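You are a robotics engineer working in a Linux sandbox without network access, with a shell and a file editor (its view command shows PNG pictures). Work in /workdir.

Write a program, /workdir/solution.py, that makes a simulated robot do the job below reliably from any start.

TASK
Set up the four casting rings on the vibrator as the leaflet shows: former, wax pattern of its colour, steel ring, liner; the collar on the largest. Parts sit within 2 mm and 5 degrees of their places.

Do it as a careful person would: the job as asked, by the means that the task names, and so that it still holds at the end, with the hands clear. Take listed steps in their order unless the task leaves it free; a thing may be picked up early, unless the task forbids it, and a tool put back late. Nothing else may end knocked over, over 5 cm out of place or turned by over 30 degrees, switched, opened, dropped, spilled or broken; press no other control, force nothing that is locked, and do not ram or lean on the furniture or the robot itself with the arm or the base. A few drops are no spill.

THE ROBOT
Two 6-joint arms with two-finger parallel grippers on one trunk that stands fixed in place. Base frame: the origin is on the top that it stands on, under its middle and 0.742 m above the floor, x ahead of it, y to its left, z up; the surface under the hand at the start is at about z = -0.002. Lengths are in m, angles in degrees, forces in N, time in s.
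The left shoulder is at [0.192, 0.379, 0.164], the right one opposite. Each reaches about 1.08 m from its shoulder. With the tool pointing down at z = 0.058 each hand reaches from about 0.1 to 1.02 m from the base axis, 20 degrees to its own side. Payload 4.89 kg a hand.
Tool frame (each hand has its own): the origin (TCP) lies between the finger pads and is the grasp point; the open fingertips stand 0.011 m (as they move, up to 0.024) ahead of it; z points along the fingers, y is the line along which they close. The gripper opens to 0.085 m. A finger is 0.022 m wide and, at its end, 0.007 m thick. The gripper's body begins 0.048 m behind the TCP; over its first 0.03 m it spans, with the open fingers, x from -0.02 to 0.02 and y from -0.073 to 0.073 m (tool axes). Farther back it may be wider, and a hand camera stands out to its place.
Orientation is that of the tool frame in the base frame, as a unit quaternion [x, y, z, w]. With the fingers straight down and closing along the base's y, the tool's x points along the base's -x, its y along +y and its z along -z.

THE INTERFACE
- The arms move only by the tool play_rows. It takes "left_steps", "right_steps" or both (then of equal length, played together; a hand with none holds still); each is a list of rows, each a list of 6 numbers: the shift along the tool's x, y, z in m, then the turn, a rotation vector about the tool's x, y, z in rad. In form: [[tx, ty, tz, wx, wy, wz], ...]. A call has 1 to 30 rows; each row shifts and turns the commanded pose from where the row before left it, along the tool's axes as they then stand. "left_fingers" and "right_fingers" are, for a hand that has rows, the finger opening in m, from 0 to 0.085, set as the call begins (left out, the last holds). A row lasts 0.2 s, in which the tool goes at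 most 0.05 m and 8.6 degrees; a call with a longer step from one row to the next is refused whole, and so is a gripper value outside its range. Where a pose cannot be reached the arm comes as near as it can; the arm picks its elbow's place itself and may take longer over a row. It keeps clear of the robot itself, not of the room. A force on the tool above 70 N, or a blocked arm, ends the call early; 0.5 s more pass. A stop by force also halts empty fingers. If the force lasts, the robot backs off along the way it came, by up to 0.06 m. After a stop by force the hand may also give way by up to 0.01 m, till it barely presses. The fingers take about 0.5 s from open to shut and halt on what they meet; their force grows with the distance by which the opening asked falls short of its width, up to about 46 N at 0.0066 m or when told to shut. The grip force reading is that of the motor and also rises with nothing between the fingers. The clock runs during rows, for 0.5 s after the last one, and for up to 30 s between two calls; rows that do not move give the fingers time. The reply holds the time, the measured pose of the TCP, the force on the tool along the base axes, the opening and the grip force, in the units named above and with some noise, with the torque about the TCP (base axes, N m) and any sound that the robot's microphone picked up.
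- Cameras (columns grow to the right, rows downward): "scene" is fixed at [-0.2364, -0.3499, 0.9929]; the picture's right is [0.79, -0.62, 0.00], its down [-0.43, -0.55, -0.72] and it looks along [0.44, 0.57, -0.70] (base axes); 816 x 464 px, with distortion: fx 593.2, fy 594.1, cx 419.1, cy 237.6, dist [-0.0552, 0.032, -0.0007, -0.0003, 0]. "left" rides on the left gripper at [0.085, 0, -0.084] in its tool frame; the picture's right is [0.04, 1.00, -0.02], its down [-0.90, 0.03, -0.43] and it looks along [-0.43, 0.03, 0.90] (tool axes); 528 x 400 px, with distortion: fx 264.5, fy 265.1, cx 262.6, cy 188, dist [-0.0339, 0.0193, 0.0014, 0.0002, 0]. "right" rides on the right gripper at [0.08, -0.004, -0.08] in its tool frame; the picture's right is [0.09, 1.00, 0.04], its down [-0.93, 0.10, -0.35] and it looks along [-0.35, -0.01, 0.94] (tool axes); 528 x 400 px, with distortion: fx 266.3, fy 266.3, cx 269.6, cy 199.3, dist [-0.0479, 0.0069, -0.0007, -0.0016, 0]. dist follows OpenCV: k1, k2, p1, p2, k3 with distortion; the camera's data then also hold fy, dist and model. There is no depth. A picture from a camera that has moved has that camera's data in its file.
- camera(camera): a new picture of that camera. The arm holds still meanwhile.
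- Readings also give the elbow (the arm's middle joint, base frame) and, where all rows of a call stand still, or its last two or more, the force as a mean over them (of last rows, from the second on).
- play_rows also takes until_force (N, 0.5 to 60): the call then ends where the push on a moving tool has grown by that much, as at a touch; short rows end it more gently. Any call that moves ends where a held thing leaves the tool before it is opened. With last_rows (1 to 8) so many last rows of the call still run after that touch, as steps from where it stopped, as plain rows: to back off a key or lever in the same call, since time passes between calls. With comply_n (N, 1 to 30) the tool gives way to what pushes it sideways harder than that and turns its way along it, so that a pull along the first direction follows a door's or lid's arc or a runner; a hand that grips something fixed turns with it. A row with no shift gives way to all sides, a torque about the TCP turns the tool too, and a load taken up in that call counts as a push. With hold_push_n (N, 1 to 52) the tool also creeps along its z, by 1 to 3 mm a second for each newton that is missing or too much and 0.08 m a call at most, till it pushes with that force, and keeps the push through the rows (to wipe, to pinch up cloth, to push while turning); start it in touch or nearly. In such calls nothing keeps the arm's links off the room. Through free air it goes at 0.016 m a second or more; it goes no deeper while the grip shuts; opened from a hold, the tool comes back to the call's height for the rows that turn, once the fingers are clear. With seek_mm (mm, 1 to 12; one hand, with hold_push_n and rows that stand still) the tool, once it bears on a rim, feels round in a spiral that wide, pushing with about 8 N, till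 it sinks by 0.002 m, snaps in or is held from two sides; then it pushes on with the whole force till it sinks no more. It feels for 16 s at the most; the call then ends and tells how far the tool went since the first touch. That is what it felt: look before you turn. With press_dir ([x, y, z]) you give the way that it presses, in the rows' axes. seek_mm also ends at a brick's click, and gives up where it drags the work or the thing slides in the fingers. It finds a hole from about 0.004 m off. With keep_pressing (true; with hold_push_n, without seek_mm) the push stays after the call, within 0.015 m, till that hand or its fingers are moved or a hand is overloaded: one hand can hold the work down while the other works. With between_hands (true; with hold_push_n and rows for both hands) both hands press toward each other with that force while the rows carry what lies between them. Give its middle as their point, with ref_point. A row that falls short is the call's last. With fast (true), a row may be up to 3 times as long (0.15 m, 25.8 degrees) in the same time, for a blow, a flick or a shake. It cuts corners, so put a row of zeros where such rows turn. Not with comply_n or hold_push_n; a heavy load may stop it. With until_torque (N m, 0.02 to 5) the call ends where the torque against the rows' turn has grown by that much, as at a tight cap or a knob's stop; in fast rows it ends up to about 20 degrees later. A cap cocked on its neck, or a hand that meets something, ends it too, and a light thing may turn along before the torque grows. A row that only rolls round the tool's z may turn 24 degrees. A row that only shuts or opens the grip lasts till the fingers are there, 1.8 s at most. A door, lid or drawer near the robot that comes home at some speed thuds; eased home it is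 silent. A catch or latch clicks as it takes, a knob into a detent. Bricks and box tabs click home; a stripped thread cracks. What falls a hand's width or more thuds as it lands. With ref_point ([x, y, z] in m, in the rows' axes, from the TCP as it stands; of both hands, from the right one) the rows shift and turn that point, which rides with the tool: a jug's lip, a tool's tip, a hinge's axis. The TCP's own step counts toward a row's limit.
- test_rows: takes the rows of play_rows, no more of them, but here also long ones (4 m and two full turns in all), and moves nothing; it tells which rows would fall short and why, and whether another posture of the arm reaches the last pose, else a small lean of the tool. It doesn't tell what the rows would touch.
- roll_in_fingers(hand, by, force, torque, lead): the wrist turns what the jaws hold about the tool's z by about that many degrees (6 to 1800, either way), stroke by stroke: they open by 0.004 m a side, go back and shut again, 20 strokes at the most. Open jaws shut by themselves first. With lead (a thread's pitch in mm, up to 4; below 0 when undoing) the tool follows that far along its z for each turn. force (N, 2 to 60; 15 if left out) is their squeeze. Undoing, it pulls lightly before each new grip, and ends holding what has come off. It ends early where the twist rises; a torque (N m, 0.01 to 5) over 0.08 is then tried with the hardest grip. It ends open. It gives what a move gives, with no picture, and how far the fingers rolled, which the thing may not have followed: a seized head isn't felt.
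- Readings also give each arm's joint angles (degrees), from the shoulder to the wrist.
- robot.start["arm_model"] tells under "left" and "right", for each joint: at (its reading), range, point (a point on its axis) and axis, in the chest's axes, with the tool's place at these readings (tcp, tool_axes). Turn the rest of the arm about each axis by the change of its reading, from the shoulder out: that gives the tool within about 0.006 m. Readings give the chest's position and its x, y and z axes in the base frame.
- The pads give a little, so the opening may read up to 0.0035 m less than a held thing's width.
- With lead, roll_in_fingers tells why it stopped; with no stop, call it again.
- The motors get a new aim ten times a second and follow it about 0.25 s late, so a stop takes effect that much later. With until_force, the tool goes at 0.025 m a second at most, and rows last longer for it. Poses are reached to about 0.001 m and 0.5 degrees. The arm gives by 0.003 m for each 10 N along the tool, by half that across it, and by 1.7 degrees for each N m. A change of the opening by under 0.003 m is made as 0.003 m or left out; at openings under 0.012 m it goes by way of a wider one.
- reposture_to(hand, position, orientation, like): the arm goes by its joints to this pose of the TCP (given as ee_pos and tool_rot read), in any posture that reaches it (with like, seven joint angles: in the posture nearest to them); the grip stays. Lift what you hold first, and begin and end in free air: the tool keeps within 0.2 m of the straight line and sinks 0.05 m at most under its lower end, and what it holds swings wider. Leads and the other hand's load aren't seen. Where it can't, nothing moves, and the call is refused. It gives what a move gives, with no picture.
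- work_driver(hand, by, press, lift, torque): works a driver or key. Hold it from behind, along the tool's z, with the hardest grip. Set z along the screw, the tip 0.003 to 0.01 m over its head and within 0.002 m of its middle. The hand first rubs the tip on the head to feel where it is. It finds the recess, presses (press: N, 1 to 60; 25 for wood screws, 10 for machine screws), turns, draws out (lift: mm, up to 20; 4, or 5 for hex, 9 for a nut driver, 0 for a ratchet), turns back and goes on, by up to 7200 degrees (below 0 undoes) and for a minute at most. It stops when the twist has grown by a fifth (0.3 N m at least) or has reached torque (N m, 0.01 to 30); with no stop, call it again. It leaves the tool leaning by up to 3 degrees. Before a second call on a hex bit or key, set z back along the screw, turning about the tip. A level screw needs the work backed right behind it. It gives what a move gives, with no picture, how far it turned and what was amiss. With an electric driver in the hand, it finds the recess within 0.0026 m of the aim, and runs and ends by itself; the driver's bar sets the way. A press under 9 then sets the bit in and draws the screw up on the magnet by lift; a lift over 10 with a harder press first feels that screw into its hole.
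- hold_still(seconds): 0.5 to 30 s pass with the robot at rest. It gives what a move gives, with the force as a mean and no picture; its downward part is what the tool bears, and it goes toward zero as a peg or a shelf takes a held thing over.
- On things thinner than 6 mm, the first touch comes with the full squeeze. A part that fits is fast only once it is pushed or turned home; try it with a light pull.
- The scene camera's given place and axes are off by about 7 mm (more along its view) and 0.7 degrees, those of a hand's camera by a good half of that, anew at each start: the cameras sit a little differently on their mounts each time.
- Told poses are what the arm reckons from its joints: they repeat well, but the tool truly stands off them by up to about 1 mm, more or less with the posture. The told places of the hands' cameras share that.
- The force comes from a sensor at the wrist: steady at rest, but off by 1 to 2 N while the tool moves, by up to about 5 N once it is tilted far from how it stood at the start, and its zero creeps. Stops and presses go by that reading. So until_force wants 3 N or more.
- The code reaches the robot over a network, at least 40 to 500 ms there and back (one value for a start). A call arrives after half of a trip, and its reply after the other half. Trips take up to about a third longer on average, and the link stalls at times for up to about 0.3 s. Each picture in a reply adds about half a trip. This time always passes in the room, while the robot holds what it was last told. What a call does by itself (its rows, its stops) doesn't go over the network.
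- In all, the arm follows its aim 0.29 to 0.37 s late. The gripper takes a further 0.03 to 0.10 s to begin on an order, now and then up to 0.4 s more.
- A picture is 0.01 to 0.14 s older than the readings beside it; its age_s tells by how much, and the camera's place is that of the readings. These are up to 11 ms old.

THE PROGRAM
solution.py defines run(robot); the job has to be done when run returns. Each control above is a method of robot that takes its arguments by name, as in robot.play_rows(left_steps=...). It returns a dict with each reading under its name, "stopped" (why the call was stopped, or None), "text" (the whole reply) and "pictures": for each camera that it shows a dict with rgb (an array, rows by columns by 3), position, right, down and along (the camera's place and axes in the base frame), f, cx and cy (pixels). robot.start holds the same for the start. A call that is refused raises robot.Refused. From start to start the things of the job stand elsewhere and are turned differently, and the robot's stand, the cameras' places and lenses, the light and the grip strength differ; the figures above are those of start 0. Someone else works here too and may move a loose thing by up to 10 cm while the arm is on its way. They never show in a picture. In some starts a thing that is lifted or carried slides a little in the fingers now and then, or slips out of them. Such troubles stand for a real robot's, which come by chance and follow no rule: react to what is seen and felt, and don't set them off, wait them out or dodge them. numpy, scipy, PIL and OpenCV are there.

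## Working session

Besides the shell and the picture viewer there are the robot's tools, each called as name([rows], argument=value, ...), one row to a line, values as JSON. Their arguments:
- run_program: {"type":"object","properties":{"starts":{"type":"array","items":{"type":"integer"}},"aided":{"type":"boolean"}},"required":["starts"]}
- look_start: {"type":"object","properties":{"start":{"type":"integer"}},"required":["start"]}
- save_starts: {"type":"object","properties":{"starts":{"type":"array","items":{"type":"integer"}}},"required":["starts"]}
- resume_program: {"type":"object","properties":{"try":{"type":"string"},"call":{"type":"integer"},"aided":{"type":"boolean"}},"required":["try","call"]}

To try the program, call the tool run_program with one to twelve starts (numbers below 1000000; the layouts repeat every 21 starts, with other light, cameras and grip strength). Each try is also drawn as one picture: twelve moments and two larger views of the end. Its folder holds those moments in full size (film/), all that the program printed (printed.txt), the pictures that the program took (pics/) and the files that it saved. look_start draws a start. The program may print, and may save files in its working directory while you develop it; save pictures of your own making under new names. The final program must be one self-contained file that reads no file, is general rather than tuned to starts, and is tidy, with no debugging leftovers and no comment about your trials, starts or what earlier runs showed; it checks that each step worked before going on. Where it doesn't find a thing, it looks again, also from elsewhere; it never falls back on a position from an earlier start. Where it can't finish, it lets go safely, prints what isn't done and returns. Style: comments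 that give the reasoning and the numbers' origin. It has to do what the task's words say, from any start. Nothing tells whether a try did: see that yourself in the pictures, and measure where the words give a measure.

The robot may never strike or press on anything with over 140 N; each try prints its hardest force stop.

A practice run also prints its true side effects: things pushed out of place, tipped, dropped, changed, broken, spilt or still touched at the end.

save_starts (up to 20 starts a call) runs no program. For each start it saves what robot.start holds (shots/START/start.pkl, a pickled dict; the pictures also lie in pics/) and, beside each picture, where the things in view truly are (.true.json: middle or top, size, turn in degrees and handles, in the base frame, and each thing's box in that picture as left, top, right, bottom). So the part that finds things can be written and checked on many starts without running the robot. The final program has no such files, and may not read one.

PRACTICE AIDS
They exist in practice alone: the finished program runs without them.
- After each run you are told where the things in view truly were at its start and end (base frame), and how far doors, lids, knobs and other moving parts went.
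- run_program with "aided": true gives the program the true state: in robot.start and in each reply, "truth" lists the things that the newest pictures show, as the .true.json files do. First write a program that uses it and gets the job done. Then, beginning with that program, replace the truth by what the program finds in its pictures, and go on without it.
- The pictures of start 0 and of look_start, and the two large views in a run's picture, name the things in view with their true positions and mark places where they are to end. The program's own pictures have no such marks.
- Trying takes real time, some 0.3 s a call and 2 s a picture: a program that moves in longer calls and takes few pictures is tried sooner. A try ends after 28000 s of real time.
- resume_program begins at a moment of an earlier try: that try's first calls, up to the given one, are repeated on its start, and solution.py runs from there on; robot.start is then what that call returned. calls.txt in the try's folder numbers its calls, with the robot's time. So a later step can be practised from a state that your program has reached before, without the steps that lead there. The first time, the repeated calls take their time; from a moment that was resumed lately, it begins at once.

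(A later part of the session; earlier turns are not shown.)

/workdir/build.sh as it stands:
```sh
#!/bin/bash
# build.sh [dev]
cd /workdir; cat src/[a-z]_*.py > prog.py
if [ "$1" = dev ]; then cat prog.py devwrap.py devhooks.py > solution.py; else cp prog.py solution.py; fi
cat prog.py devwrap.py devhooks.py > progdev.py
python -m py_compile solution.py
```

resume_program(try="020_start28", call=160)

```text
start 28: the program ran to its end; ended at 1607 s after 915 calls; force stops 0; side effects: none; picture: runs/022_start28/film.png
truly, at the start (base frame, m): red rubber former middle [0.482, 0.408, 0.009], turned -93.0 degrees; red wax pattern middle [0.333, 0.565, 0.027], turned -94.0 degrees; large casting ring middle [0.477, 0.219, 0.026], turned -104.0 degrees; large ring liner middle [0.306, 0.161, 0.025], turned -114.0 degrees; blue rubber former middle [0.205, 0.455, 0.009], turned -114.0 degrees; blue wax pattern middle [0.412, 0.559, 0.027], turned -94.0 degrees; medium casting ring middle [0.223, 0.35, 0.025], turned -87.0 degrees; medium ring liner middle [0.36, 0.227, 0.023], turned -77.0 degrees; green rubber former middle [0.437, 0.488, 0.009], turned -108.0 degrees; green wax pattern middle [0.294, 0.568, 0.027], turned -94.0 degrees; small casting ring middle [0.238, 0.251, 0.023], turned -98.0 degrees; small ring liner middle [0.463, 0.156, 0.022], turned -107.0 degrees; yellow rubber former middle [0.352, 0.503, 0.009], turned -112.0 degrees; yellow wax pattern middle [0.373, 0.563, 0.027], turned -94.0 degrees; mini casting ring middle [0.468, 0.307, 0.022], turned -88.0 degrees; mini ring liner middle [0.235, 0.151, 0.02], turned -78.0 degrees
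truly, at the end (base frame, m): red rubber former middle [0.393, 0.403, 0.066], turned -94.0 degrees; red wax pattern middle [0.393, 0.403, 0.083], turned -93.0 degrees; large casting ring middle [0.392, 0.403, 0.089], turned -105.0 degrees; large ring liner middle [0.392, 0.404, 0.088], turned -114.0 degrees; blue rubber former middle [0.388, 0.321, 0.066], turned -113.0 degrees; blue wax pattern middle [0.387, 0.319, 0.083], turned -94.0 degrees; medium casting ring middle [0.388, 0.321, 0.088], turned -87.0 degrees; medium ring liner middle [0.388, 0.32, 0.086], turned -75.0 degrees; green rubber former middle [0.314, 0.408, 0.066], turned 172.0 degrees; green wax pattern middle [0.314, 0.407, 0.083], turned -94.0 degrees; small casting ring middle [0.313, 0.408, 0.086], turned -98.0 degrees; small ring liner middle [0.313, 0.408, 0.085], turned -109.0 degrees; yellow rubber former middle [0.309, 0.325, 0.066], turned -111.0 degrees; yellow wax pattern middle [0.309, 0.325, 0.083], turned -93.0 degrees; mini casting ring middle [0.309, 0.325, 0.085], turned -88.0 degrees; mini ring liner middle [0.309, 0.325, 0.083], turned -79.0 degrees
```

```bash
cd /workdir && grep -v "^  see\|^  held\|test_rows" runs/022_start28/out.txt | head -30 | cut -c1-200; tail -4 runs/022_start28/out.txt; grep "collar" runs/022_start28/out.txt | tail -2
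```

```text
scale 0.9821 table -0.0004 yaw -3.5 missing ['mini yellow former', 'small green former']
  measure#0 v46 m 0.79 [308. 325.  64.] lean 0
  SEARCH#0 mini yellow former True placed True [308. 325.  64.] 0  cpu 4
  measure#1 v53 m 0.58 [440. 489.  11.] lean 178
  SEARCH#1 small green former True placed False [440. 489.  11.] 178  cpu 6
== small green former left w 44.9 tilt 135 pinch 0 lean 178->68 yaw -97->90 call 244 t 662.0
  close under 6.00 read -6.1 F 21.1
  measure#2 v61 m 0.93 [218. 572.   7.] lean 0
  SEARCH#2 small green former True placed False [218. 572.   7.] 0  cpu 4
== small green former left w 44.9 tilt 16 pinch 0 lean 0->0 yaw 41->41 call 292 t 748.1
  close under 6.00 read -4.2 F 12.2
  insert True #0 height 1.2 mouth 4.8 stops [('row 5 ', 0.087), ('row 1 ', 0.087)]
== medium blue former left w 51.2 tilt 24 pinch -4 lean 0->0 yaw -4->-4 call 341 t 805.5
  close under 6.00 read -4.8 F 9.2
  insert True #0 height 0.4 mouth 4.8 stops [('row 4 ', 0.0871)]
== large red former left w 57.5 tilt 0 pinch 0 lean 0->0 yaw 11->11 call 376 t 852.8
  close under 6.00 read -6.6 F 8.8
  insert True #0 height -0.1 mouth 4.8 stops []
== mini yellow pattern left w 10.8 tilt 0 pinch 0 lean 0->0 yaw 161->161 call 411 t 896.8
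  close under 0.72 read -0.5 F 7.6
  insert True #0 height -0.5 mouth 7.9 stops []
== small green pattern left w 18.4 tilt 0 pinch 0 lean 0->0 yaw 175->176 call 453 t 948.8
  close under 0.59 read -0.2 F 4.4
  insert True #0 height 0.0 mouth 7.9 stops []
== medium blue pattern left w 18.3 tilt 0 pinch 0 lean 0->0 yaw -4->-4 call 495 t 994.4
  close under 0.20 read -0.1 F 2.0
  insert True #0 height 0.1 mouth 7.9 stops []
== large red pattern left w 20.4 tilt 0 pinch 0 lean 0->0 yaw -49->-49 call 531 t 1042.1
  close under 0.20 read 0.5 F 2.5
  insert True #0 height -0.4 mouth 7.9 stops []
  see  v159 ring m 0.59 [ 0.4 -0.3  0. ][0. 0. 0.]
  REVIEW lost: []
All four casting rings are set up.
real 1170 cpu 175 calls 913 views 160
  see  v156 collar m 0.94 [-0.1  0.3  0.9][-0.1 -0.2  0. ]
  see  v159 collar m 0.86 [-0.   0.2  0.3][-0.3  0.1  0. ]
```

View /workdir/runs/022_start28/film.png

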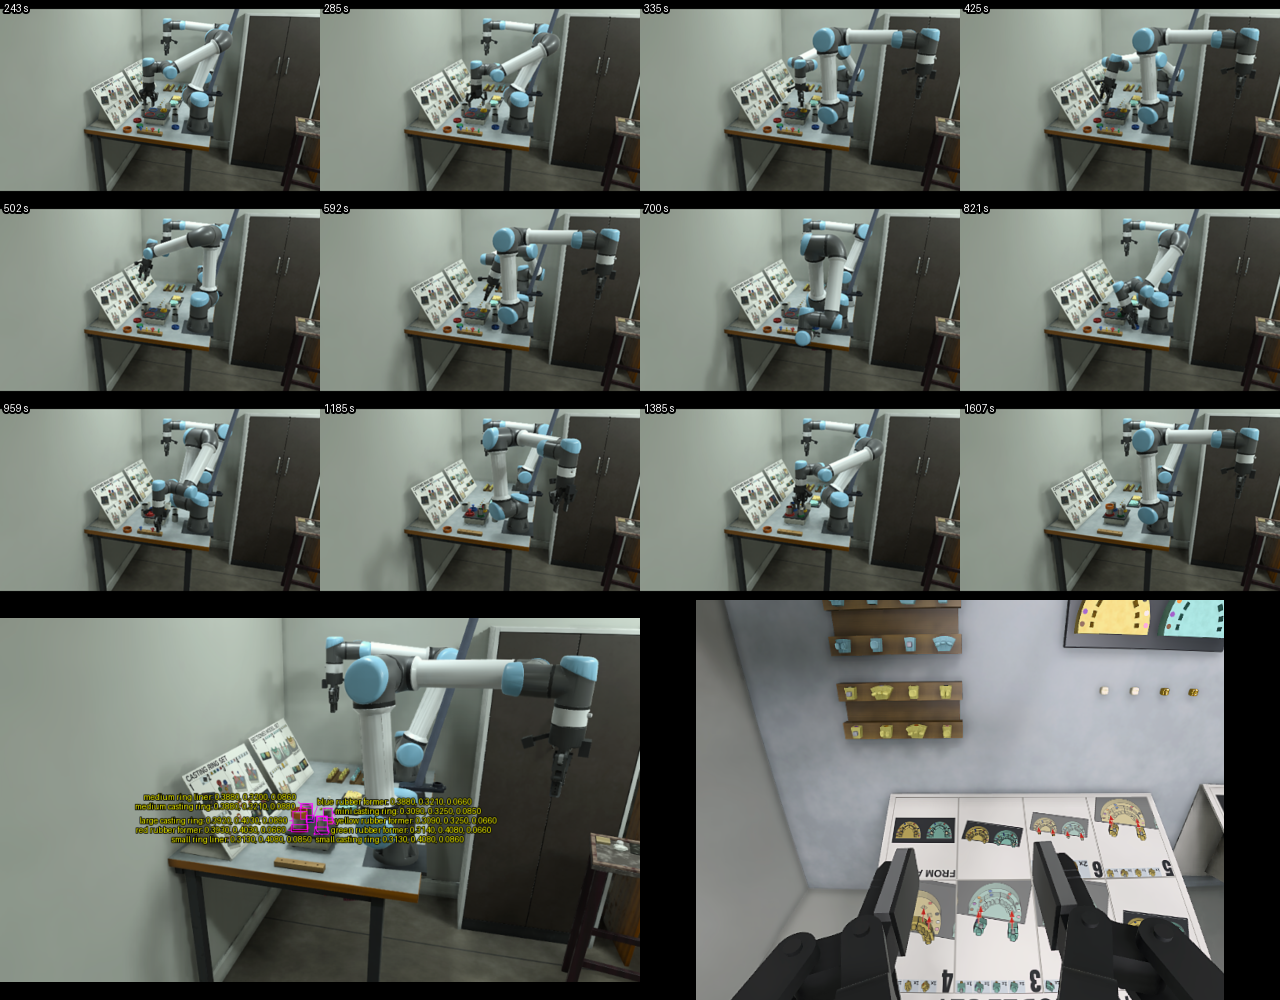

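```bash
cd /workdir && cp -r src src_022 && sed -i 's/^DROPS = .*/DROPS = dict(former=.3, pattern=.25, ring=.2, liner=.2, collar=.35)/' devhooks.py && bash build.sh dev && cat rep.sh
```

```text
#!/bin/bash
for d in runs/$1_start*; do echo "## ${d#*_}"; grep -E "^(The|real|Not|All|Back|Look|Draw|Trace|  SEARCH|  PRACT|  LOOSE)|missing \['|lost: \['|lean [1-9]+[0-9]*->|insert False" $d/out.txt | uniq | cut -c1-${2:-110}; done
```

run_program(starts=[100,101,102,103,104,105,106,107,108,109], aided=true)

```text
start 100: the program ran to its end; ended at 1682 s after 1075 calls; force stops 0; side effects: none; picture: runs/023_start100/film.png
truly, at the start (base frame, m): red rubber former middle [0.347, 0.527, 0.001], turned -85.0 degrees; red wax pattern middle [0.262, 0.591, 0.019], turned -87.0 degrees; large casting ring middle [0.452, 0.3, 0.018], turned -71.0 degrees; large ring liner middle [0.301, 0.198, 0.017], turned -87.0 degrees; blue rubber former middle [0.152, 0.526, 0.001], turned -88.0 degrees; blue wax pattern middle [0.342, 0.593, 0.019], turned -87.0 degrees; medium casting ring middle [0.278, 0.259, 0.017], turned -85.0 degrees; medium ring liner middle [0.37, 0.171, 0.015], turned -77.0 degrees; green rubber former middle [0.423, 0.503, 0.001], turned -87.0 degrees; green wax pattern middle [0.222, 0.589, 0.019], turned -87.0 degrees; small ring liner middle [0.439, 0.189, 0.014], turned -109.0 degrees; yellow rubber former middle [0.28, 0.516, 0.001], turned -87.0 degrees; yellow wax pattern middle [0.302, 0.592, 0.019], turned -87.0 degrees; mini casting ring middle [0.379, 0.254, 0.014], turned -90.0 degrees; mini ring liner middle [0.223, 0.206, 0.012], turned -111.0 degrees; orange overflow collar middle [0.422, 0.58, 0.002],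 turned -165.0 degrees
truly, at the end (base frame, m): red rubber former middle [0.34, 0.436, 0.059], turned -85.0 degrees; red wax pattern middle [0.34, 0.437, 0.076], turned -87.0 degrees; large casting ring middle [0.339, 0.436, 0.083], turned -71.0 degrees; large ring liner middle [0.339, 0.436, 0.081], turned -87.0 degrees; blue rubber former middle [0.343, 0.352, 0.059], turned -148.0 degrees; blue wax pattern middle [0.343, 0.35, 0.076], turned -88.0 degrees; medium casting ring middle [0.344, 0.352, 0.081], turned -86.0 degrees; medium ring liner middle [0.343, 0.352, 0.08], turned -76.0 degrees; green rubber former middle [0.259, 0.433, 0.059], turned 65.0 degrees; green wax pattern middle [0.259, 0.433, 0.076], turned -87.0 degrees; small casting ring middle [0.259, 0.433, 0.08], turned -107.0 degrees; small ring liner middle [0.259, 0.433, 0.078], turned -107.0 degrees; yellow rubber former middle [0.264, 0.348, 0.059], turned -148.0 degrees; yellow wax pattern middle [0.264, 0.347, 0.076], turned -132.0 degrees; mini casting ring middle [0.264, 0.348, 0.078], turned -90.0 degrees; mini ring liner middle [0.264, 0.347, 0.077], turned -107.0 degrees

start 101: the program ran to its end; ended at 1777 s after 1130 calls; force stops 0; side effects: wj pattern medium was dropped, not set down; picture: runs/023_start101/film.png
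truly, at the start (base frame, m): red rubber former middle [0.373, 0.497, 0.002], turned -84.0 degrees; red wax pattern middle [0.302, 0.572, 0.02], turned -92.0 degrees; large casting ring middle [0.467, 0.293, 0.019], turned -58.0 degrees; large ring liner middle [0.312, 0.17, 0.018], turned -94.0 degrees; blue rubber former middle [0.183, 0.477, 0.002], turned -79.0 degrees; blue wax pattern middle [0.379, 0.568, 0.02], turned -92.0 degrees; medium casting ring middle [0.323, 0.243, 0.018], turned -97.0 degrees; medium ring liner middle [0.411, 0.169, 0.016], turned -106.0 degrees; green rubber former middle [0.446, 0.453, 0.002], turned -95.0 degrees; green wax pattern middle [0.264, 0.573, 0.02], turned -92.0 degrees; small casting ring middle [0.193, 0.292, 0.016], turned -111.0 degrees; small ring liner middle [0.47, 0.193, 0.015], turned -105.0 degrees; yellow rubber former middle [0.302, 0.512, 0.002], turned -95.0 degrees; yellow wax pattern middle [0.34, 0.571, 0.02], turned -92.0 degrees; mini casting ring middle [0.462, 0.367, 0.015], turned -67.0 degrees; mini ring liner middle [0.169, 0.235, 0.013], turned -115.0 degrees
truly, at the end (base frame, m): red rubber former middle [0.366, 0.411, 0.058], turned -84.0 degrees; red wax pattern middle [0.366, 0.411, 0.074], turned -91.0 degrees; large casting ring middle [0.366, 0.411, 0.08], turned -57.0 degrees; large ring liner middle [0.365, 0.411, 0.079], turned -93.0 degrees; blue rubber former middle [0.363, 0.329, 0.058], turned -79.0 degrees; blue wax pattern middle [0.425, 0.422, 0.001], turned -100.0 degrees; medium casting ring middle [0.323, 0.243, 0.018], turned -97.0 degrees; medium ring liner middle [0.411, 0.169, 0.016], turned -106.0 degrees; green rubber former middle [0.289, 0.413, 0.058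], turned -93.0 degrees; green wax pattern middle [0.289, 0.412, 0.074], turned -90.0 degrees; small casting ring middle [0.289, 0.412, 0.078], turned -111.0 degrees; small ring liner middle [0.289, 0.412, 0.076], turned -105.0 degrees; yellow rubber former middle [0.287, 0.331, 0.058], turned -95.0 degrees; yellow wax pattern middle [0.287, 0.331, 0.074], turned -91.0 degrees; mini casting ring middle [0.287, 0.331, 0.076], turned -67.0 degrees; mini ring liner middle [0.286, 0.332, 0.075], turned -139.0 degrees

start 102: the program ran to its end; ended at 4395 s after 2844 calls; force stops 0; side effects: none; picture: runs/023_start102/film.png
truly, at the start (base frame, m): red rubber former middle [0.416, 0.491, 0.005], turned -94.0 degrees; red wax pattern middle [0.348, 0.556, 0.022], turned -96.0 degrees; large casting ring middle [0.491, 0.228, 0.021], turned -79.0 degrees; large ring liner middle [0.221, 0.243, 0.02], turned -83.0 degrees; blue rubber former middle [0.232, 0.437, 0.005], turned -77.0 degrees; blue wax pattern middle [0.423, 0.547, 0.022], turned -96.0 degrees; medium casting ring middle [0.347, 0.229, 0.02], turned -81.0 degrees; medium ring liner middle [0.408, 0.113, 0.019], turned -70.0 degrees; green rubber former middle [0.502, 0.411, 0.005], turned -94.0 degrees; green wax pattern middle [0.31, 0.561, 0.022], turned -96.0 degrees; small casting ring middle [0.214, 0.311, 0.019], turned -105.0 degrees; small ring liner middle [0.485, 0.14, 0.017], turned -133.0 degrees; yellow rubber former middle [0.266, 0.507, 0.005], turned -67.0 degrees; yellow wax pattern middle [0.385, 0.552, 0.022], turned -96.0 degrees; mini casting ring middle [0.417, 0.201, 0.017], turned -121.0 degrees; mini ring liner middle [0.174, 0.183, 0.016],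 turned -119.0 degrees
truly, at the end (base frame, m): red rubber former middle [0.397, 0.39, 0.059], turned -95.0 degrees; red wax pattern middle [0.397, 0.39, 0.076], turned -96.0 degrees; large casting ring middle [0.397, 0.39, 0.082], turned -75.0 degrees; large ring liner middle [0.397, 0.39, 0.08], turned -84.0 degrees; blue rubber former middle [0.388, 0.311, 0.059], turned 39.0 degrees; blue wax pattern middle [0.388, 0.31, 0.075], turned -97.0 degrees; medium casting ring middle [0.388, 0.311, 0.08], turned -81.0 degrees; medium ring liner middle [0.388, 0.311, 0.079], turned -70.0 degrees; green rubber former middle [0.322, 0.397, 0.059], turned -96.0 degrees; green wax pattern middle [0.321, 0.397, 0.075], turned -96.0 degrees; small casting ring middle [0.322, 0.397, 0.079], turned -105.0 degrees; small ring liner middle [0.321, 0.397, 0.077], turned -133.0 degrees; yellow rubber former middle [0.313, 0.319, 0.059], turned -78.0 degrees; yellow wax pattern middle [0.313, 0.319, 0.075], turned 157.0 degrees; mini casting ring middle [0.312, 0.319, 0.077], turned -123.0 degrees; mini ring liner middle [0.312, 0.319, 0.076], turned -129.0 degrees

start 103: the program ran to its end; ended at 1547 s after 932 calls; force stops 0; side effects: none; picture: runs/023_start103/film.png
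truly, at the start (base frame, m): red rubber former middle [0.409, 0.506, 0.009], turned -95.0 degrees; red wax pattern middle [0.331, 0.577, 0.026], turned -95.0 degrees; large casting ring middle [0.495, 0.311, 0.026], turned -84.0 degrees; large ring liner middle [0.31, 0.167, 0.024], turned -84.0 degrees; blue rubber former middle [0.197, 0.403, 0.009], turned -68.0 degrees; blue wax pattern middle [0.408, 0.569, 0.026], turned -95.0 degrees; medium casting ring middle [0.304, 0.255, 0.024], turned -113.0 degrees; medium ring liner middle [0.383, 0.172, 0.023], turned -127.0 degrees; green rubber former middle [0.48, 0.472, 0.009], turned -104.0 degrees; green wax pattern middle [0.292, 0.581, 0.026], turned -95.0 degrees; small casting ring middle [0.211, 0.24, 0.023], turned -117.0 degrees; small ring liner middle [0.472, 0.119, 0.022], turned -97.0 degrees; yellow rubber former middle [0.253, 0.533, 0.009], turned -101.0 degrees; yellow wax pattern middle [0.369, 0.574, 0.026], turned -95.0 degrees; mini casting ring middle [0.468, 0.241, 0.022], turned -79.0 degrees; mini ring liner middle [0.185, 0.169, 0.02], turned -108.0 degrees
truly, at the end (base frame, m): red rubber former middle [0.386, 0.413, 0.065], turned -88.0 degrees; red wax pattern middle [0.386, 0.412, 0.081], turned -95.0 degrees; large casting ring middle [0.386, 0.413, 0.088], turned -84.0 degrees; large ring liner middle [0.386, 0.413, 0.086], turned -84.0 degrees; blue rubber former middle [0.379, 0.332, 0.065], turned -65.0 degrees; blue wax pattern middle [0.379, 0.33, 0.081], turned -95.0 degrees; medium casting ring middle [0.379, 0.332, 0.086], turned -113.0 degrees; medium ring liner middle [0.38, 0.332, 0.085], turned -128.0 degrees; green rubber former middle [0.309, 0.419, 0.065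], turned -105.0 degrees; green wax pattern middle [0.309, 0.42, 0.081], turned -94.0 degrees; small casting ring middle [0.309, 0.42, 0.085], turned -118.0 degrees; small ring liner middle [0.309, 0.42, 0.083], turned -96.0 degrees; yellow rubber former middle [0.302, 0.339, 0.065], turned -101.0 degrees; yellow wax pattern middle [0.302, 0.339, 0.081], turned -95.0 degrees; mini casting ring middle [0.302, 0.339, 0.083], turned -79.0 degrees; mini ring liner middle [0.302, 0.339, 0.082], turned -107.0 degrees

start 104: the program ran to its end; ended at 3890 s after 2172 calls; force stops 0; side effects: wj ring medium on the floor; picture: runs/023_start104/film.png
truly, at the start (base frame, m): red rubber former middle [0.445, 0.457, 0.005], turned -95.0 degrees; red wax pattern middle [0.381, 0.532, 0.023], turned -98.0 degrees; large casting ring middle [0.519, 0.228, 0.022], turned -94.0 degrees; large ring liner middle [0.347, 0.125, 0.021], turned -104.0 degrees; blue rubber former middle [0.262, 0.44, 0.005], turned -93.0 degrees; blue wax pattern middle [0.461, 0.519, 0.023], turned -98.0 degrees; medium casting ring middle [0.255, 0.352, 0.021], turned -104.0 degrees; medium ring liner middle [0.428, 0.116, 0.019], turned -83.0 degrees; green rubber former middle [0.532, 0.403, 0.005], turned -78.0 degrees; green wax pattern middle [0.34, 0.538, 0.023], turned -98.0 degrees; small casting ring middle [0.183, 0.297, 0.019], turned -95.0 degrees; small ring liner middle [0.504, 0.111, 0.018], turned -118.0 degrees; yellow rubber former middle [0.353, 0.462, 0.005], turned -86.0 degrees; yellow wax pattern middle [0.421, 0.526, 0.023], turned -98.0 degrees; mini casting ring middle [0.381, 0.189, 0.018], turned -120.0 degrees; mini ring liner middle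 [0.189, 0.143, 0.016], turned -102.0 degrees
truly, at the end (base frame, m): red rubber former middle [0.429, 0.367, 0.064], turned -96.0 degrees; red wax pattern middle [0.429, 0.367, 0.081], turned -98.0 degrees; large casting ring middle [0.429, 0.367, 0.088], turned -94.0 degrees; large ring liner middle [0.429, 0.367, 0.086], turned -104.0 degrees; blue rubber former middle [0.416, 0.282, 0.064], turned -95.0 degrees; blue wax pattern middle [0.416, 0.28, 0.081], turned -99.0 degrees; medium casting ring middle [0.315, 1.78, -0.723], turned 133.0 degrees; medium ring liner middle [0.428, 0.116, 0.019], turned -83.0 degrees; green rubber former middle [0.348, 0.379, 0.064], turned -80.0 degrees; green wax pattern middle [0.349, 0.378, 0.081], turned -98.0 degrees; small casting ring middle [0.349, 0.379, 0.085], turned -96.0 degrees; small ring liner middle [0.349, 0.379, 0.083], turned -118.0 degrees; yellow rubber former middle [0.336, 0.294, 0.064], turned -84.0 degrees; yellow wax pattern middle [0.336, 0.293, 0.081], turned -98.0 degrees; mini casting ring middle [0.336, 0.293, 0.083], turned -120.0 degrees; mini ring liner middle [0.336, 0.293, 0.082], turned -102.0 degrees

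start 105: the program ran to its end; ended at 2550 s after 1738 calls; force stops 0; side effects: none; picture: runs/023_start105/film.png
truly, at the start (base frame, m): red rubber former middle [0.433, 0.449, 0.008], turned -98.0 degrees; red wax pattern middle [0.357, 0.525, 0.027], turned -98.0 degrees; large casting ring middle [0.489, 0.262, 0.027], turned -115.0 degrees; large ring liner middle [0.311, 0.117, 0.025], turned -119.0 degrees; blue rubber former middle [0.23, 0.426, 0.008], turned -124.0 degrees; blue wax pattern middle [0.441, 0.511, 0.027], turned -98.0 degrees; medium ring liner middle [0.413, 0.177, 0.023], turned -97.0 degrees; green rubber former middle [0.516, 0.416, 0.008], turned -84.0 degrees; green wax pattern middle [0.315, 0.531, 0.027], turned -98.0 degrees; small casting ring middle [0.192, 0.287, 0.023], turned -70.0 degrees; small ring liner middle [0.449, 0.084, 0.022], turned -135.0 degrees; yellow rubber former middle [0.348, 0.469, 0.008], turned -102.0 degrees; yellow wax pattern middle [0.399, 0.519, 0.027], turned -98.0 degrees; mini casting ring middle [0.48, 0.173, 0.022], turned -80.0 degrees; mini ring liner middle [0.212, 0.177, 0.02], turned -122.0 degrees; orange overflow collar middle [0.506, 0.499, 0.01], turned 172.0 degrees
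truly, at the end (base frame, m): red rubber former middle [0.408, 0.361, 0.07], turned -98.0 degrees; red wax pattern middle [0.408, 0.362, 0.088], turned -95.0 degrees; large casting ring middle [0.409, 0.362, 0.094], turned 97.0 degrees; large ring liner middle [0.409, 0.361, 0.093], turned -119.0 degrees; blue rubber former middle [0.396, 0.273, 0.07], turned -125.0 degrees; blue wax pattern middle [0.395, 0.271, 0.088], turned -98.0 degrees; medium casting ring middle [0.396, 0.274, 0.093], turned -95.0 degrees; medium ring liner middle [0.395, 0.274, 0.091], turned -95.0 degrees; green rubber former middle [0.325, 0.372, 0.07], turned -84.0 degrees; green wax pattern middle [0.325, 0.372, 0.088], turned -97.0 degrees; small casting ring middle [0.325, 0.372, 0.091], turned -70.0 degrees; small ring liner middle [0.326, 0.372, 0.09], turned -134.0 degrees; yellow rubber former middle [0.312, 0.284, 0.069], turned -104.0 degrees; yellow wax pattern middle [0.312, 0.283, 0.088], turned -99.0 degrees; mini casting ring middle [0.313, 0.284, 0.09], turned -80.0 degrees; mini ring liner middle [0.313, 0.284, 0.088], turned -123.0 degrees

start 106: the program ran to its end; ended at 2272 s after 1480 calls; force stops 0; side effects: none; picture: runs/023_start106/film.png
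truly, at the start (base frame, m): red rubber former middle [0.419, 0.51, 0.005], turned -93.0 degrees; red wax pattern middle [0.337, 0.58, 0.024], turned -93.0 degrees; large casting ring middle [0.492, 0.304, 0.024], turned -91.0 degrees; large ring liner middle [0.338, 0.183, 0.022], turned -89.0 degrees; blue rubber former middle [0.226, 0.499, 0.005], turned -93.0 degrees; blue wax pattern middle [0.422, 0.573, 0.024], turned -93.0 degrees; medium casting ring middle [0.356, 0.249, 0.022], turned -95.0 degrees; medium ring liner middle [0.408, 0.159, 0.021], turned -79.0 degrees; green rubber former middle [0.494, 0.47, 0.005], turned -86.0 degrees; green wax pattern middle [0.294, 0.582, 0.024], turned -93.0 degrees; small casting ring middle [0.185, 0.343, 0.021], turned -65.0 degrees; small ring liner middle [0.491, 0.222, 0.019], turned -119.0 degrees; yellow rubber former middle [0.328, 0.515, 0.005], turned -94.0 degrees; yellow wax pattern middle [0.379, 0.577, 0.024], turned -93.0 degrees; mini casting ring middle [0.422, 0.238, 0.019], turned -91.0 degrees; mini ring liner middle [0.212, 0.211, 0.017], turned -93.0 degrees
truly, at the end (base frame, m): red rubber former middle [0.402, 0.42, 0.067], turned -121.0 degrees; red wax pattern middle [0.402, 0.42, 0.086], turned -93.0 degrees; large casting ring middle [0.402, 0.42, 0.093], turned -91.0 degrees; large ring liner middle [0.402, 0.421, 0.091], turned -88.0 degrees; blue rubber former middle [0.397, 0.331, 0.067], turned -93.0 degrees; blue wax pattern middle [0.397, 0.329, 0.086], turned -94.0 degrees; medium casting ring middle [0.397, 0.331, 0.091], turned -95.0 degrees; medium ring liner middle [0.397, 0.331, 0.089], turned -81.0 degrees; green rubber former middle [0.317, 0.426, 0.067],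 turned -85.0 degrees; green wax pattern middle [0.317, 0.426, 0.086], turned -95.0 degrees; small casting ring middle [0.317, 0.426, 0.089], turned -96.0 degrees; small ring liner middle [0.318, 0.426, 0.088], turned -45.0 degrees; yellow rubber former middle [0.311, 0.335, 0.067], turned -100.0 degrees; yellow wax pattern middle [0.311, 0.335, 0.086], turned -93.0 degrees; mini casting ring middle [0.311, 0.335, 0.088], turned -97.0 degrees; mini ring liner middle [0.311, 0.334, 0.086], turned -93.0 degrees

start 107: the program ran to its end; ended at 1702 s after 967 calls; force stops 0; side effects: wj pattern medium was dropped, not set down; picture: runs/023_start107/film.png
truly, at the start (base frame, m): red rubber former middle [0.41, 0.484, 0.003], turned -95.0 degrees; red wax pattern middle [0.33, 0.556, 0.021], turned -95.0 degrees; large casting ring middle [0.494, 0.294, 0.021], turned -84.0 degrees; large ring liner middle [0.32, 0.149, 0.019], turned -102.0 degrees; blue rubber former middle [0.185, 0.44, 0.003], turned -121.0 degrees; blue wax pattern middle [0.412, 0.548, 0.021], turned -95.0 degrees; medium casting ring middle [0.209, 0.319, 0.019], turned -106.0 degrees; medium ring liner middle [0.385, 0.22, 0.017], turned -79.0 degrees; green rubber former middle [0.499, 0.438, 0.003], turned -116.0 degrees; green wax pattern middle [0.289, 0.559, 0.021], turned -95.0 degrees; small casting ring middle [0.262, 0.227, 0.017], turned -107.0 degrees; small ring liner middle [0.424, 0.099, 0.016], turned -104.0 degrees; yellow rubber former middle [0.315, 0.503, 0.003], turned -92.0 degrees; yellow wax pattern middle [0.371, 0.553, 0.021], turned -95.0 degrees; mini casting ring middle [0.458, 0.197, 0.016], turned -78.0 degrees; mini ring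 liner middle [0.204, 0.224, 0.014], turned -76.0 degrees
truly, at the end (base frame, m): red rubber former middle [0.389, 0.394, 0.062], turned -94.0 degrees; red wax pattern middle [0.389, 0.394, 0.08], turned -94.0 degrees; large casting ring middle [0.389, 0.394, 0.086], turned -82.0 degrees; large ring liner middle [0.389, 0.395, 0.085], turned -99.0 degrees; blue rubber former middle [0.381, 0.308, 0.062], turned -121.0 degrees; blue wax pattern middle [0.444, 0.35, 0.001], turned -94.0 degrees; medium casting ring middle [0.209, 0.319, 0.019], turned -106.0 degrees; medium ring liner middle [0.387, 0.209, 0.017], turned -80.0 degrees; green rubber former middle [0.307, 0.4, 0.062], turned -114.0 degrees; green wax pattern middle [0.308, 0.4, 0.08], turned -92.0 degrees; small casting ring middle [0.308, 0.4, 0.083], turned -106.0 degrees; small ring liner middle [0.308, 0.4, 0.082], turned -106.0 degrees; yellow rubber former middle [0.3, 0.315, 0.062], turned -109.0 degrees; mini casting ring middle [0.458, 0.197, 0.016], turned -78.0 degrees; mini ring liner middle [0.204, 0.224, 0.014], turned -76.0 degrees; orange overflow collar middle [0.388, 0.394, 0.117], turned 177.0 degrees

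start 108: the program ran to its end; ended at 5812 s after 3527 calls; force stops 0; side effects: wj pattern small on the floor; picture: runs/023_start108/film.png
truly, at the start (base frame, m): red rubber former middle [0.408, 0.465, 0.005], turned -96.0 degrees; red wax pattern middle [0.33, 0.538, 0.023], turned -96.0 degrees; large casting ring middle [0.479, 0.249, 0.022], turned -89.0 degrees; large ring liner middle [0.305, 0.127, 0.021], turned -101.0 degrees; blue rubber former middle [0.223, 0.465, 0.005], turned -106.0 degrees; blue wax pattern middle [0.411, 0.528, 0.023], turned -96.0 degrees; medium casting ring middle [0.307, 0.206, 0.021], turned -94.0 degrees; medium ring liner middle [0.395, 0.094, 0.019], turned -76.0 degrees; green rubber former middle [0.504, 0.445, 0.005], turned -97.0 degrees; green wax pattern middle [0.289, 0.542, 0.023], turned -96.0 degrees; small casting ring middle [0.185, 0.346, 0.019], turned -114.0 degrees; small ring liner middle [0.455, 0.178, 0.018], turned -100.0 degrees; yellow rubber former middle [0.299, 0.466, 0.005], turned -85.0 degrees; yellow wax pattern middle [0.37, 0.534, 0.023], turned -96.0 degrees; mini casting ring middle [0.372, 0.205, 0.018], turned -76.0 degrees; mini ring liner middle [0.176, 0.253, 0.016], turned -76.0 degrees
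truly, at the end (base frame, m): red rubber former middle [0.385, 0.374, 0.064], turned -96.0 degrees; large casting ring middle [0.386, 0.374, 0.088], turned -98.0 degrees; blue rubber former middle [0.377, 0.289, 0.064], turned -141.0 degrees; medium casting ring middle [0.377, 0.289, 0.086], turned -96.0 degrees; medium ring liner middle [0.377, 0.289, 0.085], turned -75.0 degrees; green rubber former middle [0.304, 0.382, 0.064], turned -97.0 degrees; small casting ring middle [0.185, 0.346, 0.019], turned -114.0 degrees; small ring liner middle [0.457, 0.175, 0.018], turned -110.0 degrees; yellow rubber former middle [0.295, 0.297, 0.064], turned -83.0 degrees; mini casting ring middle [0.295, 0.297, 0.083], turned -76.0 degrees; mini ring liner middle [0.295, 0.298, 0.082], turned -77.0 degrees; orange overflow collar middle [0.386, 0.374, 0.121], turned -5.0 degrees; sectioned model leaflet middle [0.599, -0.218, 0.126], turned -96.0 degrees; porcelain crown middle [0.347, -0.085, -0.001], turned -96.0 degrees; porcelain crown middle [0.352, -0.04, -0.001], turned -96.0 degrees; gold crown middle [0.356, 0.006, -0.001], turned -96.0 degrees

start 109: the program ran to its end; ended at 5189 s after 2802 calls; force stops 0; side effects: none; picture: runs/023_start109/film.png
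truly, at the start (base frame, m): red rubber former middle [0.521, 0.406, 0.005], turned -97.0 degrees; red wax pattern middle [0.351, 0.569, 0.022], turned -96.0 degrees; large casting ring middle [0.482, 0.268, 0.021], turned -114.0 degrees; large ring liner middle [0.325, 0.172, 0.02], turned -104.0 degrees; blue rubber former middle [0.244, 0.516, 0.005], turned -89.0 degrees; blue wax pattern middle [0.426, 0.56, 0.022], turned -96.0 degrees; medium casting ring middle [0.337, 0.239, 0.02], turned -94.0 degrees; medium ring liner middle [0.396, 0.244, 0.018], turned -101.0 degrees; green rubber former middle [0.459, 0.479, 0.005], turned -87.0 degrees; green wax pattern middle [0.313, 0.573, 0.022], turned -96.0 degrees; small casting ring middle [0.169, 0.311, 0.018], turned -86.0 degrees; small ring liner middle [0.448, 0.108, 0.017], turned -109.0 degrees; yellow rubber former middle [0.222, 0.435, 0.005], turned -112.0 degrees; yellow wax pattern middle [0.389, 0.565, 0.022], turned -96.0 degrees; mini casting ring middle [0.495, 0.34, 0.017], turned -110.0 degrees; mini ring liner middle [0.283, 0.245, 0.015], turned -80.0 degrees
truly, at the end (base frame, m): red rubber former middle [0.401, 0.403, 0.059], turned -95.0 degrees; red wax pattern middle [0.482, 0.499, 0.011], turned 90.0 degrees; large casting ring middle [0.482, 0.268, 0.021], turned -114.0 degrees; large ring liner middle [0.325, 0.172, 0.02], turned -104.0 degrees; blue rubber former middle [0.394, 0.323, 0.059], turned -87.0 degrees; blue wax pattern middle [0.393, 0.322, 0.075], turned -94.0 degrees; medium casting ring middle [0.394, 0.324, 0.08], turned -96.0 degrees; medium ring liner middle [0.394, 0.324, 0.079], turned -102.0 degrees; green rubber former middle [0.326, 0.41, 0.059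], turned -88.0 degrees; green wax pattern middle [0.327, 0.41, 0.075], turned -96.0 degrees; small casting ring middle [0.327, 0.41, 0.079], turned -87.0 degrees; small ring liner middle [0.326, 0.411, 0.077], turned -113.0 degrees; yellow rubber former middle [0.318, 0.331, 0.059], turned -111.0 degrees; yellow wax pattern middle [0.318, 0.331, 0.075], turned -96.0 degrees; mini casting ring middle [0.318, 0.332, 0.077], turned -110.0 degrees; mini ring liner middle [0.318, 0.332, 0.076], turned -76.0 degrees
```

```bash
cd /workdir; for s in 101 107 109 104; do echo "## $s"; grep -B3 -E "PRACTICE" runs/023_start$s/out.txt | grep -E "^==|PRACT" | cut -c1-60 | paste - - ; grep -E "^(The|real|Not|All|Back|Look|Draw|Trace|  SEARCH|  LOOSE)|missing \['|lost: \['|lean [1-9]+[0-9]*->|insert False" runs/023_start$s/out.txt | uniq | cut -c1-125 | head -24; done
```

```text
## 101
  PRACTICE DROP [276. 522.  77.]	  PRACTICE DROP [425. 407.  78.]
  PRACTICE DROP [263. 357. 117.]	
The small green former: it is not where it was seen.
  LOOSE
  SEARCH#0 small green former True placed False [464. 509.   0.] 0  T[465. 509.   2.] tilt 0 age 0 cpu 5
The small green pattern: it slipped out of the fingers.
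  SEARCH#1 small green pattern True placed False [276. 523.   9.] 0  T[276. 523.   8.] tilt 1 age 0 cpu 9
The medium blue pattern: it slipped out of the fingers.
  SEARCH#2 medium blue pattern True placed False [425. 422.  -1.] 82  T[425. 422.   1.] tilt 82 age 0 cpu 51
The medium blue pattern: neither hand can get at it.
The mini white liner: it slipped out of the fingers.
  SEARCH#3 mini white liner True placed False [204. 450.   7.] 89  T[204. 450.   6.] tilt 90 age 0 cpu 10
== mini white liner left w 25.4 tilt 95 pinch -8 lean 89->90 yaw -62->-60 call 877 t 1293.7
  SEARCH#4 mini white liner True placed False [442. 515.   6.] 89  T[442. 515.   6.] tilt 90 age 0 cpu 7
== mini white liner left w 25.4 tilt 55 pinch 0 lean 89->0 yaw -60->-61 call 924 t 1381.0
The medium blue pattern: neither hand can get at it.
Not in place: medium blue pattern, medium steel ring, medium white liner.
real 2124 cpu 449 calls 1130 views 210
## 107
  PRACTICE DROP [300. 315.  76.]	  PRACTICE DROP [369. 533.  89.]
  PRACTICE DROP [440. 327.  90.]	  PRACTICE DROP [486. 373.  81.]
  PRACTICE DROP [384. 237.  96.]	  PRACTICE DROP [500. 518.  26.]
The mini yellow former: it slipped out of the fingers.
  SEARCH#0 mini yellow former True placed True [300. 315.  60.] 0  T[300. 315.  62.] tilt 0 age 0 cpu 5
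The mini yellow pattern: it slipped out of the fingers.
  SEARCH#1 mini yellow pattern True placed False [366. 501.  -1.] 92  T[366. 502.  -2.] tilt 94 age 0 cpu 4
The mini yellow pattern: neither hand can get at it.
The medium blue pattern: it slipped out of the fingers.
  SEARCH#2 medium blue pattern True placed False [444. 350.  -0.] 82  T[444. 350.   1.] tilt 82 age 0 cpu 10
The medium blue pattern: neither hand can get at it.
The large steel ring: it is not where it was seen.
  LOOSE
  SEARCH#3 large steel ring True placed False [510. 347.  21.] 0  T[510. 347.  21.] tilt 0 age 0 cpu 7
The large steel ring: it slipped out of the fingers.
  SEARCH#4 large steel ring True placed False [486. 373.  21.] 0  T[486. 373.  21.] tilt 0 age 0 cpu 7
The large white liner: it slipped out of the fingers.
  SEARCH#5 large white liner True placed False [381. 232.  53.] 47  T[381. 232.  53.] tilt 46 age 0 cpu 7
== large white liner left w 46.9 tilt 25 pinch 0 lean 47->0 yaw 98->100 call 772 t 1261.1
The mini yellow pattern: neither hand can get at it.
The medium blue pattern: neither hand can get at it.
The mini yellow pattern: neither hand can get at it.
The medium blue pattern: neither hand can get at it.
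The mini yellow pattern: neither hand can get at it.
The medium blue pattern: neither hand can get at it.
The large orange collar: it slipped out of the fingers.
  SEARCH#6 large orange collar True placed False [499. 519.   4.] 0  T[499. 519.   4.] tilt 0 age 1 cpu 6
## 109
  PRACTICE DROP [223. 435.  27.]	  PRACTICE DROP [313. 573.  41.]
  PRACTICE DROP [446. 485.  77.]	  PRACTICE DROP [441. 421.  87.]
  PRACTICE DROP [295. 252.  72.]	  PRACTICE DROP [440. 166. 133.]
The mini yellow former: it slid in the fingers as it was lifted.
  SEARCH#0 mini yellow former True placed False [223. 434.   2.] 0  T[223. 434.   5.] tilt 0 age 0 cpu 8
The small green pattern: it slipped out of the fingers.
  SEARCH#1 small green pattern True placed False [314. 573.  22.] 0  T[313. 573.  22.] tilt 0 age 0 cpu 8
The medium blue pattern: it slipped out of the fingers.
  SEARCH#2 medium blue pattern True placed False [447. 507.   1.] 82  T[447. 506.   3.] tilt 82 age 0 cpu 11
== medium blue pattern left w 18.9 tilt 45 pinch -8 lean 82->0 yaw 87->84 call 553 t 852.0
The large red pattern: it slipped out of the fingers.
  SEARCH#3 large red pattern True placed False [497. 418.   9.] 180  T[497. 419.  11.] tilt 180 age 0 cpu 35
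== large red pattern left w 19.5 tilt 165 pinch -8 lean 180->180 yaw -46->-45 call 710 t 1130.0
  SEARCH#4 large red pattern True placed False [483. 498.   9.] 180  T[482. 498.  12.] tilt 180 age 26 cpu 13
== large red pattern left w 19.5 tilt 165 pinch -8 lean 180->180 yaw 135->135 call 768 t 1247.7
  SEARCH#5 large red pattern True placed False [482. 499.   9.] 180  T[481. 500.  12.] tilt 180 age 27 cpu 13
== large red pattern left w 19.5 tilt 165 pinch 8 lean 180->180 yaw -45->-45 call 826 t 1363.7
  SEARCH#6 large red pattern True placed False [482. 500.   9.] 180  T[481. 500.  12.] tilt 179 age 26 cpu 13
== large red pattern left w 19.5 tilt 165 pinch 8 lean 180->180 yaw 134->135 call 883 t 1478.8
  SEARCH#7 large red pattern True placed False [483. 499.   9.] 179  T[482. 499.  11.] tilt 180 age 0 cpu 12
== large red pattern left w 19.5 tilt 165 pinch -8 lean 179->180 yaw -135->-135 call 941 t 1594.3
The mini white liner: it slipped out of the fingers.
  SEARCH#8 mini white liner True placed False [295. 252.  15.] 0  T[295. 253.  15.] tilt 0 age 0 cpu 8
The small white liner: it slipped out of the fingers.
  SEARCH#9 small white liner True placed False [440. 165.  16.] 0  T[440. 166.  17.] tilt 0 age 0 cpu 8
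The small white liner: it does not sit right.
  SEARCH#10 small white liner True placed True [327. 410.  77.] 0  T[326. 411.  77.] tilt 0 age 0 cpu 8
## 104
  PRACTICE DROP [256. 353. 126.]	  PRACTICE DROP [189. 143.  87.]
  PRACTICE DROP [548. 427.  28.]	
The medium steel ring: it slipped out of the fingers.
  SEARCH#0 medium steel ring False placed False False False  T[ 315. 1780. -723.] tilt 90 age 0 cpu 91
The medium steel ring: it cannot be found.
The mini white liner: it slipped out of the fingers.
  SEARCH#1 mini white liner True placed False [189. 143.  16.] 0  T[188. 143.  16.] tilt 0 age 0 cpu 8
  SEARCH#2 medium steel ring False placed False False False  T[ 315. 1780. -723.] tilt 90 age 0 cpu 76
The medium steel ring: it cannot be found.
The medium steel ring: the right hand has no way to its rest.
  SEARCH#4 medium steel ring False placed False False False  T[ 315. 1780. -723.] tilt 90 age 0 cpu 88
The medium steel ring: it cannot be found.
The large orange collar: it is not where it was seen.
  LOOSE
  SEARCH#5 large orange collar True placed False [548. 427.   6.] 0  cpu 5
The large orange collar: it slipped out of the fingers.
  SEARCH#6 large orange collar True placed False [547. 430.   6.] 0  cpu 5
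  SEARCH#7 medium steel ring False placed False False False  T[ 315. 1780. -723.] tilt 90 age 0 cpu 61
The medium steel ring: it cannot be found.
Not in place: medium steel ring, medium white liner.
real 3559 cpu 538 calls 2172 views 399
```

```bash
cd /workdir && for d in runs/0*_start*; do f=$d/out.txt; [ -f $f ] || continue; if ! grep -q PRACTICE $f; then n=$(grep -c "^==" $f); s=$(grep -E "slipped|slid in" $f | sed 's/^The //; s/: it /:/; s/ out of the fingers.//' | tr '\n' ';'); [ -n "$s" ] && echo "${d#runs/} n=$n $s" | cut -c1-150; fi; done; echo; for d in runs/0*_start*; do f=$d/out.txt; [ -f $f ] && ! grep -q PRACTICE $f && [ $(grep -c "^==" $f) -ge 15 ] && echo ${d#runs/}; done | cut -c1-3 | uniq -c | tr '\n' ' '; for s in 100 102 103 105 106 108; do echo "## $s";  grep -E "^(real|Not|All|Back|Look|Draw|Trace|  SEARCH|  PRACT)|neither|missing \['|lost: \['|lean [1-9]+[0-9]*->|insert False" runs/023_start$s/out.txt | uniq | sed 's/True placed//; s/T\[.*//; s/ call.*//; s/PRACTICE //' | cut -c1-95 | head -32; done
```

```text
019_start24 n=19 large steel ring:slipped;
019_start25 n=18 small green former:slipped;
019_start31 n=26 small steel ring:slipped;
019_start32 n=18 large white liner:slipped;
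020_start28 n=14 small green former:slipped;
020_start52 n=18 large steel ring:slipped;

      3 016       3 017      12 019      11 020       1 022 ## 100
  DROP [294. 487.  74.]
  SEARCH#0 mini yellow former  False [262. 546.  -1.] 0  
  SEARCH#1 small green former  False [419. 522.  14.] 90  
== small green former left w 45.6 tilt 65 pinch -7 lean 90->0 yaw -108->48
  DROP [215. 528.  74.]
  SEARCH#2 medium blue former  False [214. 529.  -1.] 0  
  DROP [311. 487.  83.]
  SEARCH#3 mini yellow pattern  False [311. 487.   7.] 0  
  DROP [370. 462.  88.]
  SEARCH#4 large red pattern  False [369. 462.  66.] 0  
All four casting rings are set up.
real 1827 cpu 239
## 102
  DROP [354. 336.  73.]
  SEARCH#0 mini yellow former  False [354. 337.  60.] 9  
== mini yellow former left w 36.8 tilt 8 pinch 0 lean 9->0 yaw -31->-36
  DROP [503. 411.  73.]
  SEARCH#1 small green former  False [502. 411.   3.] 0  
  SEARCH#2 small green former  False [502. 412.   3.] 0  
  DROP [232. 437.  73.]
  SEARCH#3 medium blue former  False [220. 429.   6.] 179  
== medium blue former left w 48.8 tilt 145 pinch 0 lean 179->90 yaw -167->90
  SEARCH#4 medium blue former  False [232. 548.  21.] 90  
== medium blue former left w 48.8 tilt 45 pinch 7 lean 90->0 yaw 91->99
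  insert False #0 height 3.9 mouth 4.6 stops [('row 4 ', 0.0828)]
  insert False #1 height 4.3 mouth 4.6 stops [('row 3 ', 0.0831)]
  insert False #2 height 4.1 mouth 4.6 stops [('row 4 ', 0.0832)]
  insert False #3 height 4.2 mouth 4.6 stops [('row 5 ', 0.0834)]
  insert False #4 height 4.1 mouth 4.6 stops [('row 4 ', 0.0835)]
  insert False #5 height 4.0 mouth 4.6 stops [('row 4 ', 0.0837)]
  insert False #6 height 4.0 mouth 4.6 stops [('row 4 ', 0.0837)]
  insert False #7 height 4.1 mouth 4.6 stops [('row 4 ', 0.0838)]
  SEARCH#5 medium blue former  False [232. 549.  21.] 90  
== medium blue former left w 48.8 tilt 45 pinch -7 lean 90->0 yaw -84->-81
  insert False #0 height 4.2 mouth 4.6 stops [('row 4 ', 0.0832)]
  insert False #1 height 4.2 mouth 4.6 stops [('row 5 ', 0.0832)]
  insert False #2 height 4.1 mouth 4.6 stops [('row 4 ', 0.0831)]
  insert False #3 height 4.1 mouth 4.6 stops [('row 4 ', 0.0831)]
  insert False #4 height 4.0 mouth 4.6 stops [('row 4 ', 0.0831)]
  insert False #5 height 4.3 mouth 4.6 stops [('row 4 ', 0.0833)]
  insert False #6 height 4.1 mouth 4.6 stops [('row 4 ', 0.0832)]
  insert False #7 height 4.1 mouth 4.6 stops [('row 4 ', 0.0832)]
  SEARCH#6 medium blue former  False [235. 549.  21.] 90  
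== medium blue former left w 48.8 tilt 45 pinch 7 lean 90->0 yaw 91->69
  insert False #0 height 3.8 mouth 4.6 stops [('row 4 ', 0.0826)]
## 103
  DROP [371. 383. 105.]
  SEARCH#0 large red former  False [371. 384.  68.] 1  
== large red former left w 56.2 tilt 0 pinch 0 lean 1->0 yaw 79->85
  DROP [393. 500.  83.]
  SEARCH#1 large red pattern  False [394. 499.  15.] 0  
  DROP [185. 169.  67.]
  SEARCH#2 mini white liner  False [184. 169.  20.] 0  
All four casting rings are set up.
real 1646 cpu 204
## 105
  DROP [311. 438.  87.]
  SEARCH#0 small green pattern  False [311. 438.  15.] 0  
  DROP [438. 320. 132.]
  SEARCH#1 large steel ring  False [482. 370.  25.] 90  
== large steel ring left w 52.8 tilt 55 pinch 0 lean 90->0 yaw 40->-98
  SEARCH#2 large steel ring  False [349. 317.  87.] 90  
== large steel ring left w 52.8 tilt 55 pinch 0 lean 90->0 yaw -77->52
  DROP [452. 354. 144.]
  SEARCH#3 large orange collar  False [520. 379.  10.] 0  
  SEARCH#4 large white liner  False [409. 362.  97.] 2  
  REVIEW lost: ['large white liner']
The large white liner: neither hand can get at it.
  SEARCH#5 large steel ring False placed False False False  
  REVIEW lost: ['large steel ring']
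  SEARCH#6 large steel ring False placed False False False  
Not in place: large steel ring, large white liner, large orange collar.
real 2791 cpu 433
## 106
  SEARCH#0 mini yellow former  True [311. 336.  65.] 0  
  SEARCH#1 small green former  False [479. 407.   3.] 0  
  DROP [411. 462.  82.]
  SEARCH#2 large red former  False [402. 511.   7.] 179  
== large red former left w 62.4 tilt 135 pinch 4 lean 179->68 yaw -84->120
  SEARCH#3 large red former  False [189. 608.   3.] 0  
  DROP [421. 238.  82.]
  SEARCH#4 mini steel ring  False [421. 239.  19.] 0  
  DROP [212. 211.  70.]
  SEARCH#5 mini white liner  False [212. 211.  17.] 0  
  SEARCH#6 small white liner  False [368. 271.  19.] 0  
  insert False #0 height 48.7 mouth 51.2 stops [('row 9 ', 0.1752)]
  insert False #1 height 48.6 mouth 51.2 stops [('row 9 ', 0.1751)]
  insert False #2 height 48.7 mouth 51.2 stops [('row 9 ', 0.1752)]
  insert False #3 height 49.1 mouth 51.2 stops [('row 7 ', 0.1755)]
  insert False #4 height 49.3 mouth 51.2 stops [('row 7 ', 0.1757)]
  insert False #5 height 49.3 mouth 51.2 stops [('row 8 ', 0.1757)]
  insert False #6 height 49.0 mouth 51.2 stops [('row 8 ', 0.1754)]
  insert False #7 height 48.9 mouth 51.2 stops [('row 5 ', 0.1753)]
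  SEARCH#7 small steel ring  True [316. 425.  89.] 0  
  SEARCH#8 small white liner  False [365. 224.  13.] 90  
== small white liner right w 35.2 tilt 95 pinch 0 lean 90->90 yaw 73->-60
  SEARCH#9 small white liner  False [185. 261.  13.] 89  
== small white liner right w 35.2 tilt 45 pinch 0 lean 89->0 yaw -58->57
  SEARCH#10 large orange collar  False [506. 572.   7.] 0  cpu 6
All four casting rings are set up.
real 2690 cpu 453
## 108
  SEARCH#0 medium blue former  False [191. 543.   2.] 0  
  DROP [269. 526.  78.]
  SEARCH#1 medium blue former  False [192. 409.   2.] 0  
  SEARCH#2 small green pattern False placed False False False  
  SEARCH#3 large steel ring  False [461. 310.  23.] 0  
  DROP [394. 274. 138.]
  SEARCH#4 large white liner  False [500. 140.  19.] 89  
== large white liner left w 46.6 tilt 55 pinch 0 lean 91->0 yaw -116->-111
  SEARCH#5 small green pattern False placed False False False  
  SEARCH#6 small green pattern False placed False False False  
  SEARCH#7 small green pattern False placed False False False  
  DROP [464. 397. 137.]
  SEARCH#8 large orange collar  False [454. 399.   6.] 0  cpu 5
  SEARCH#9 large orange collar  False [528. 387.   6.] 0  cpu 5
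  SEARCH#10 large white liner False placed False False False  
  SEARCH#11 large steel ring False placed False False False  
  REVIEW lost: ['large steel ring', 'large white liner']
  SEARCH#12 large steel ring False placed False False False  
  SEARCH#13 small green pattern False placed False False False  
  SEARCH#14 large steel ring  False [386. 376.  86.] 5  
The large steel ring: neither hand can get at it.
Not in place: small green pattern, small steel ring, large steel ring, small white liner, large
real 5060 cpu 828
```

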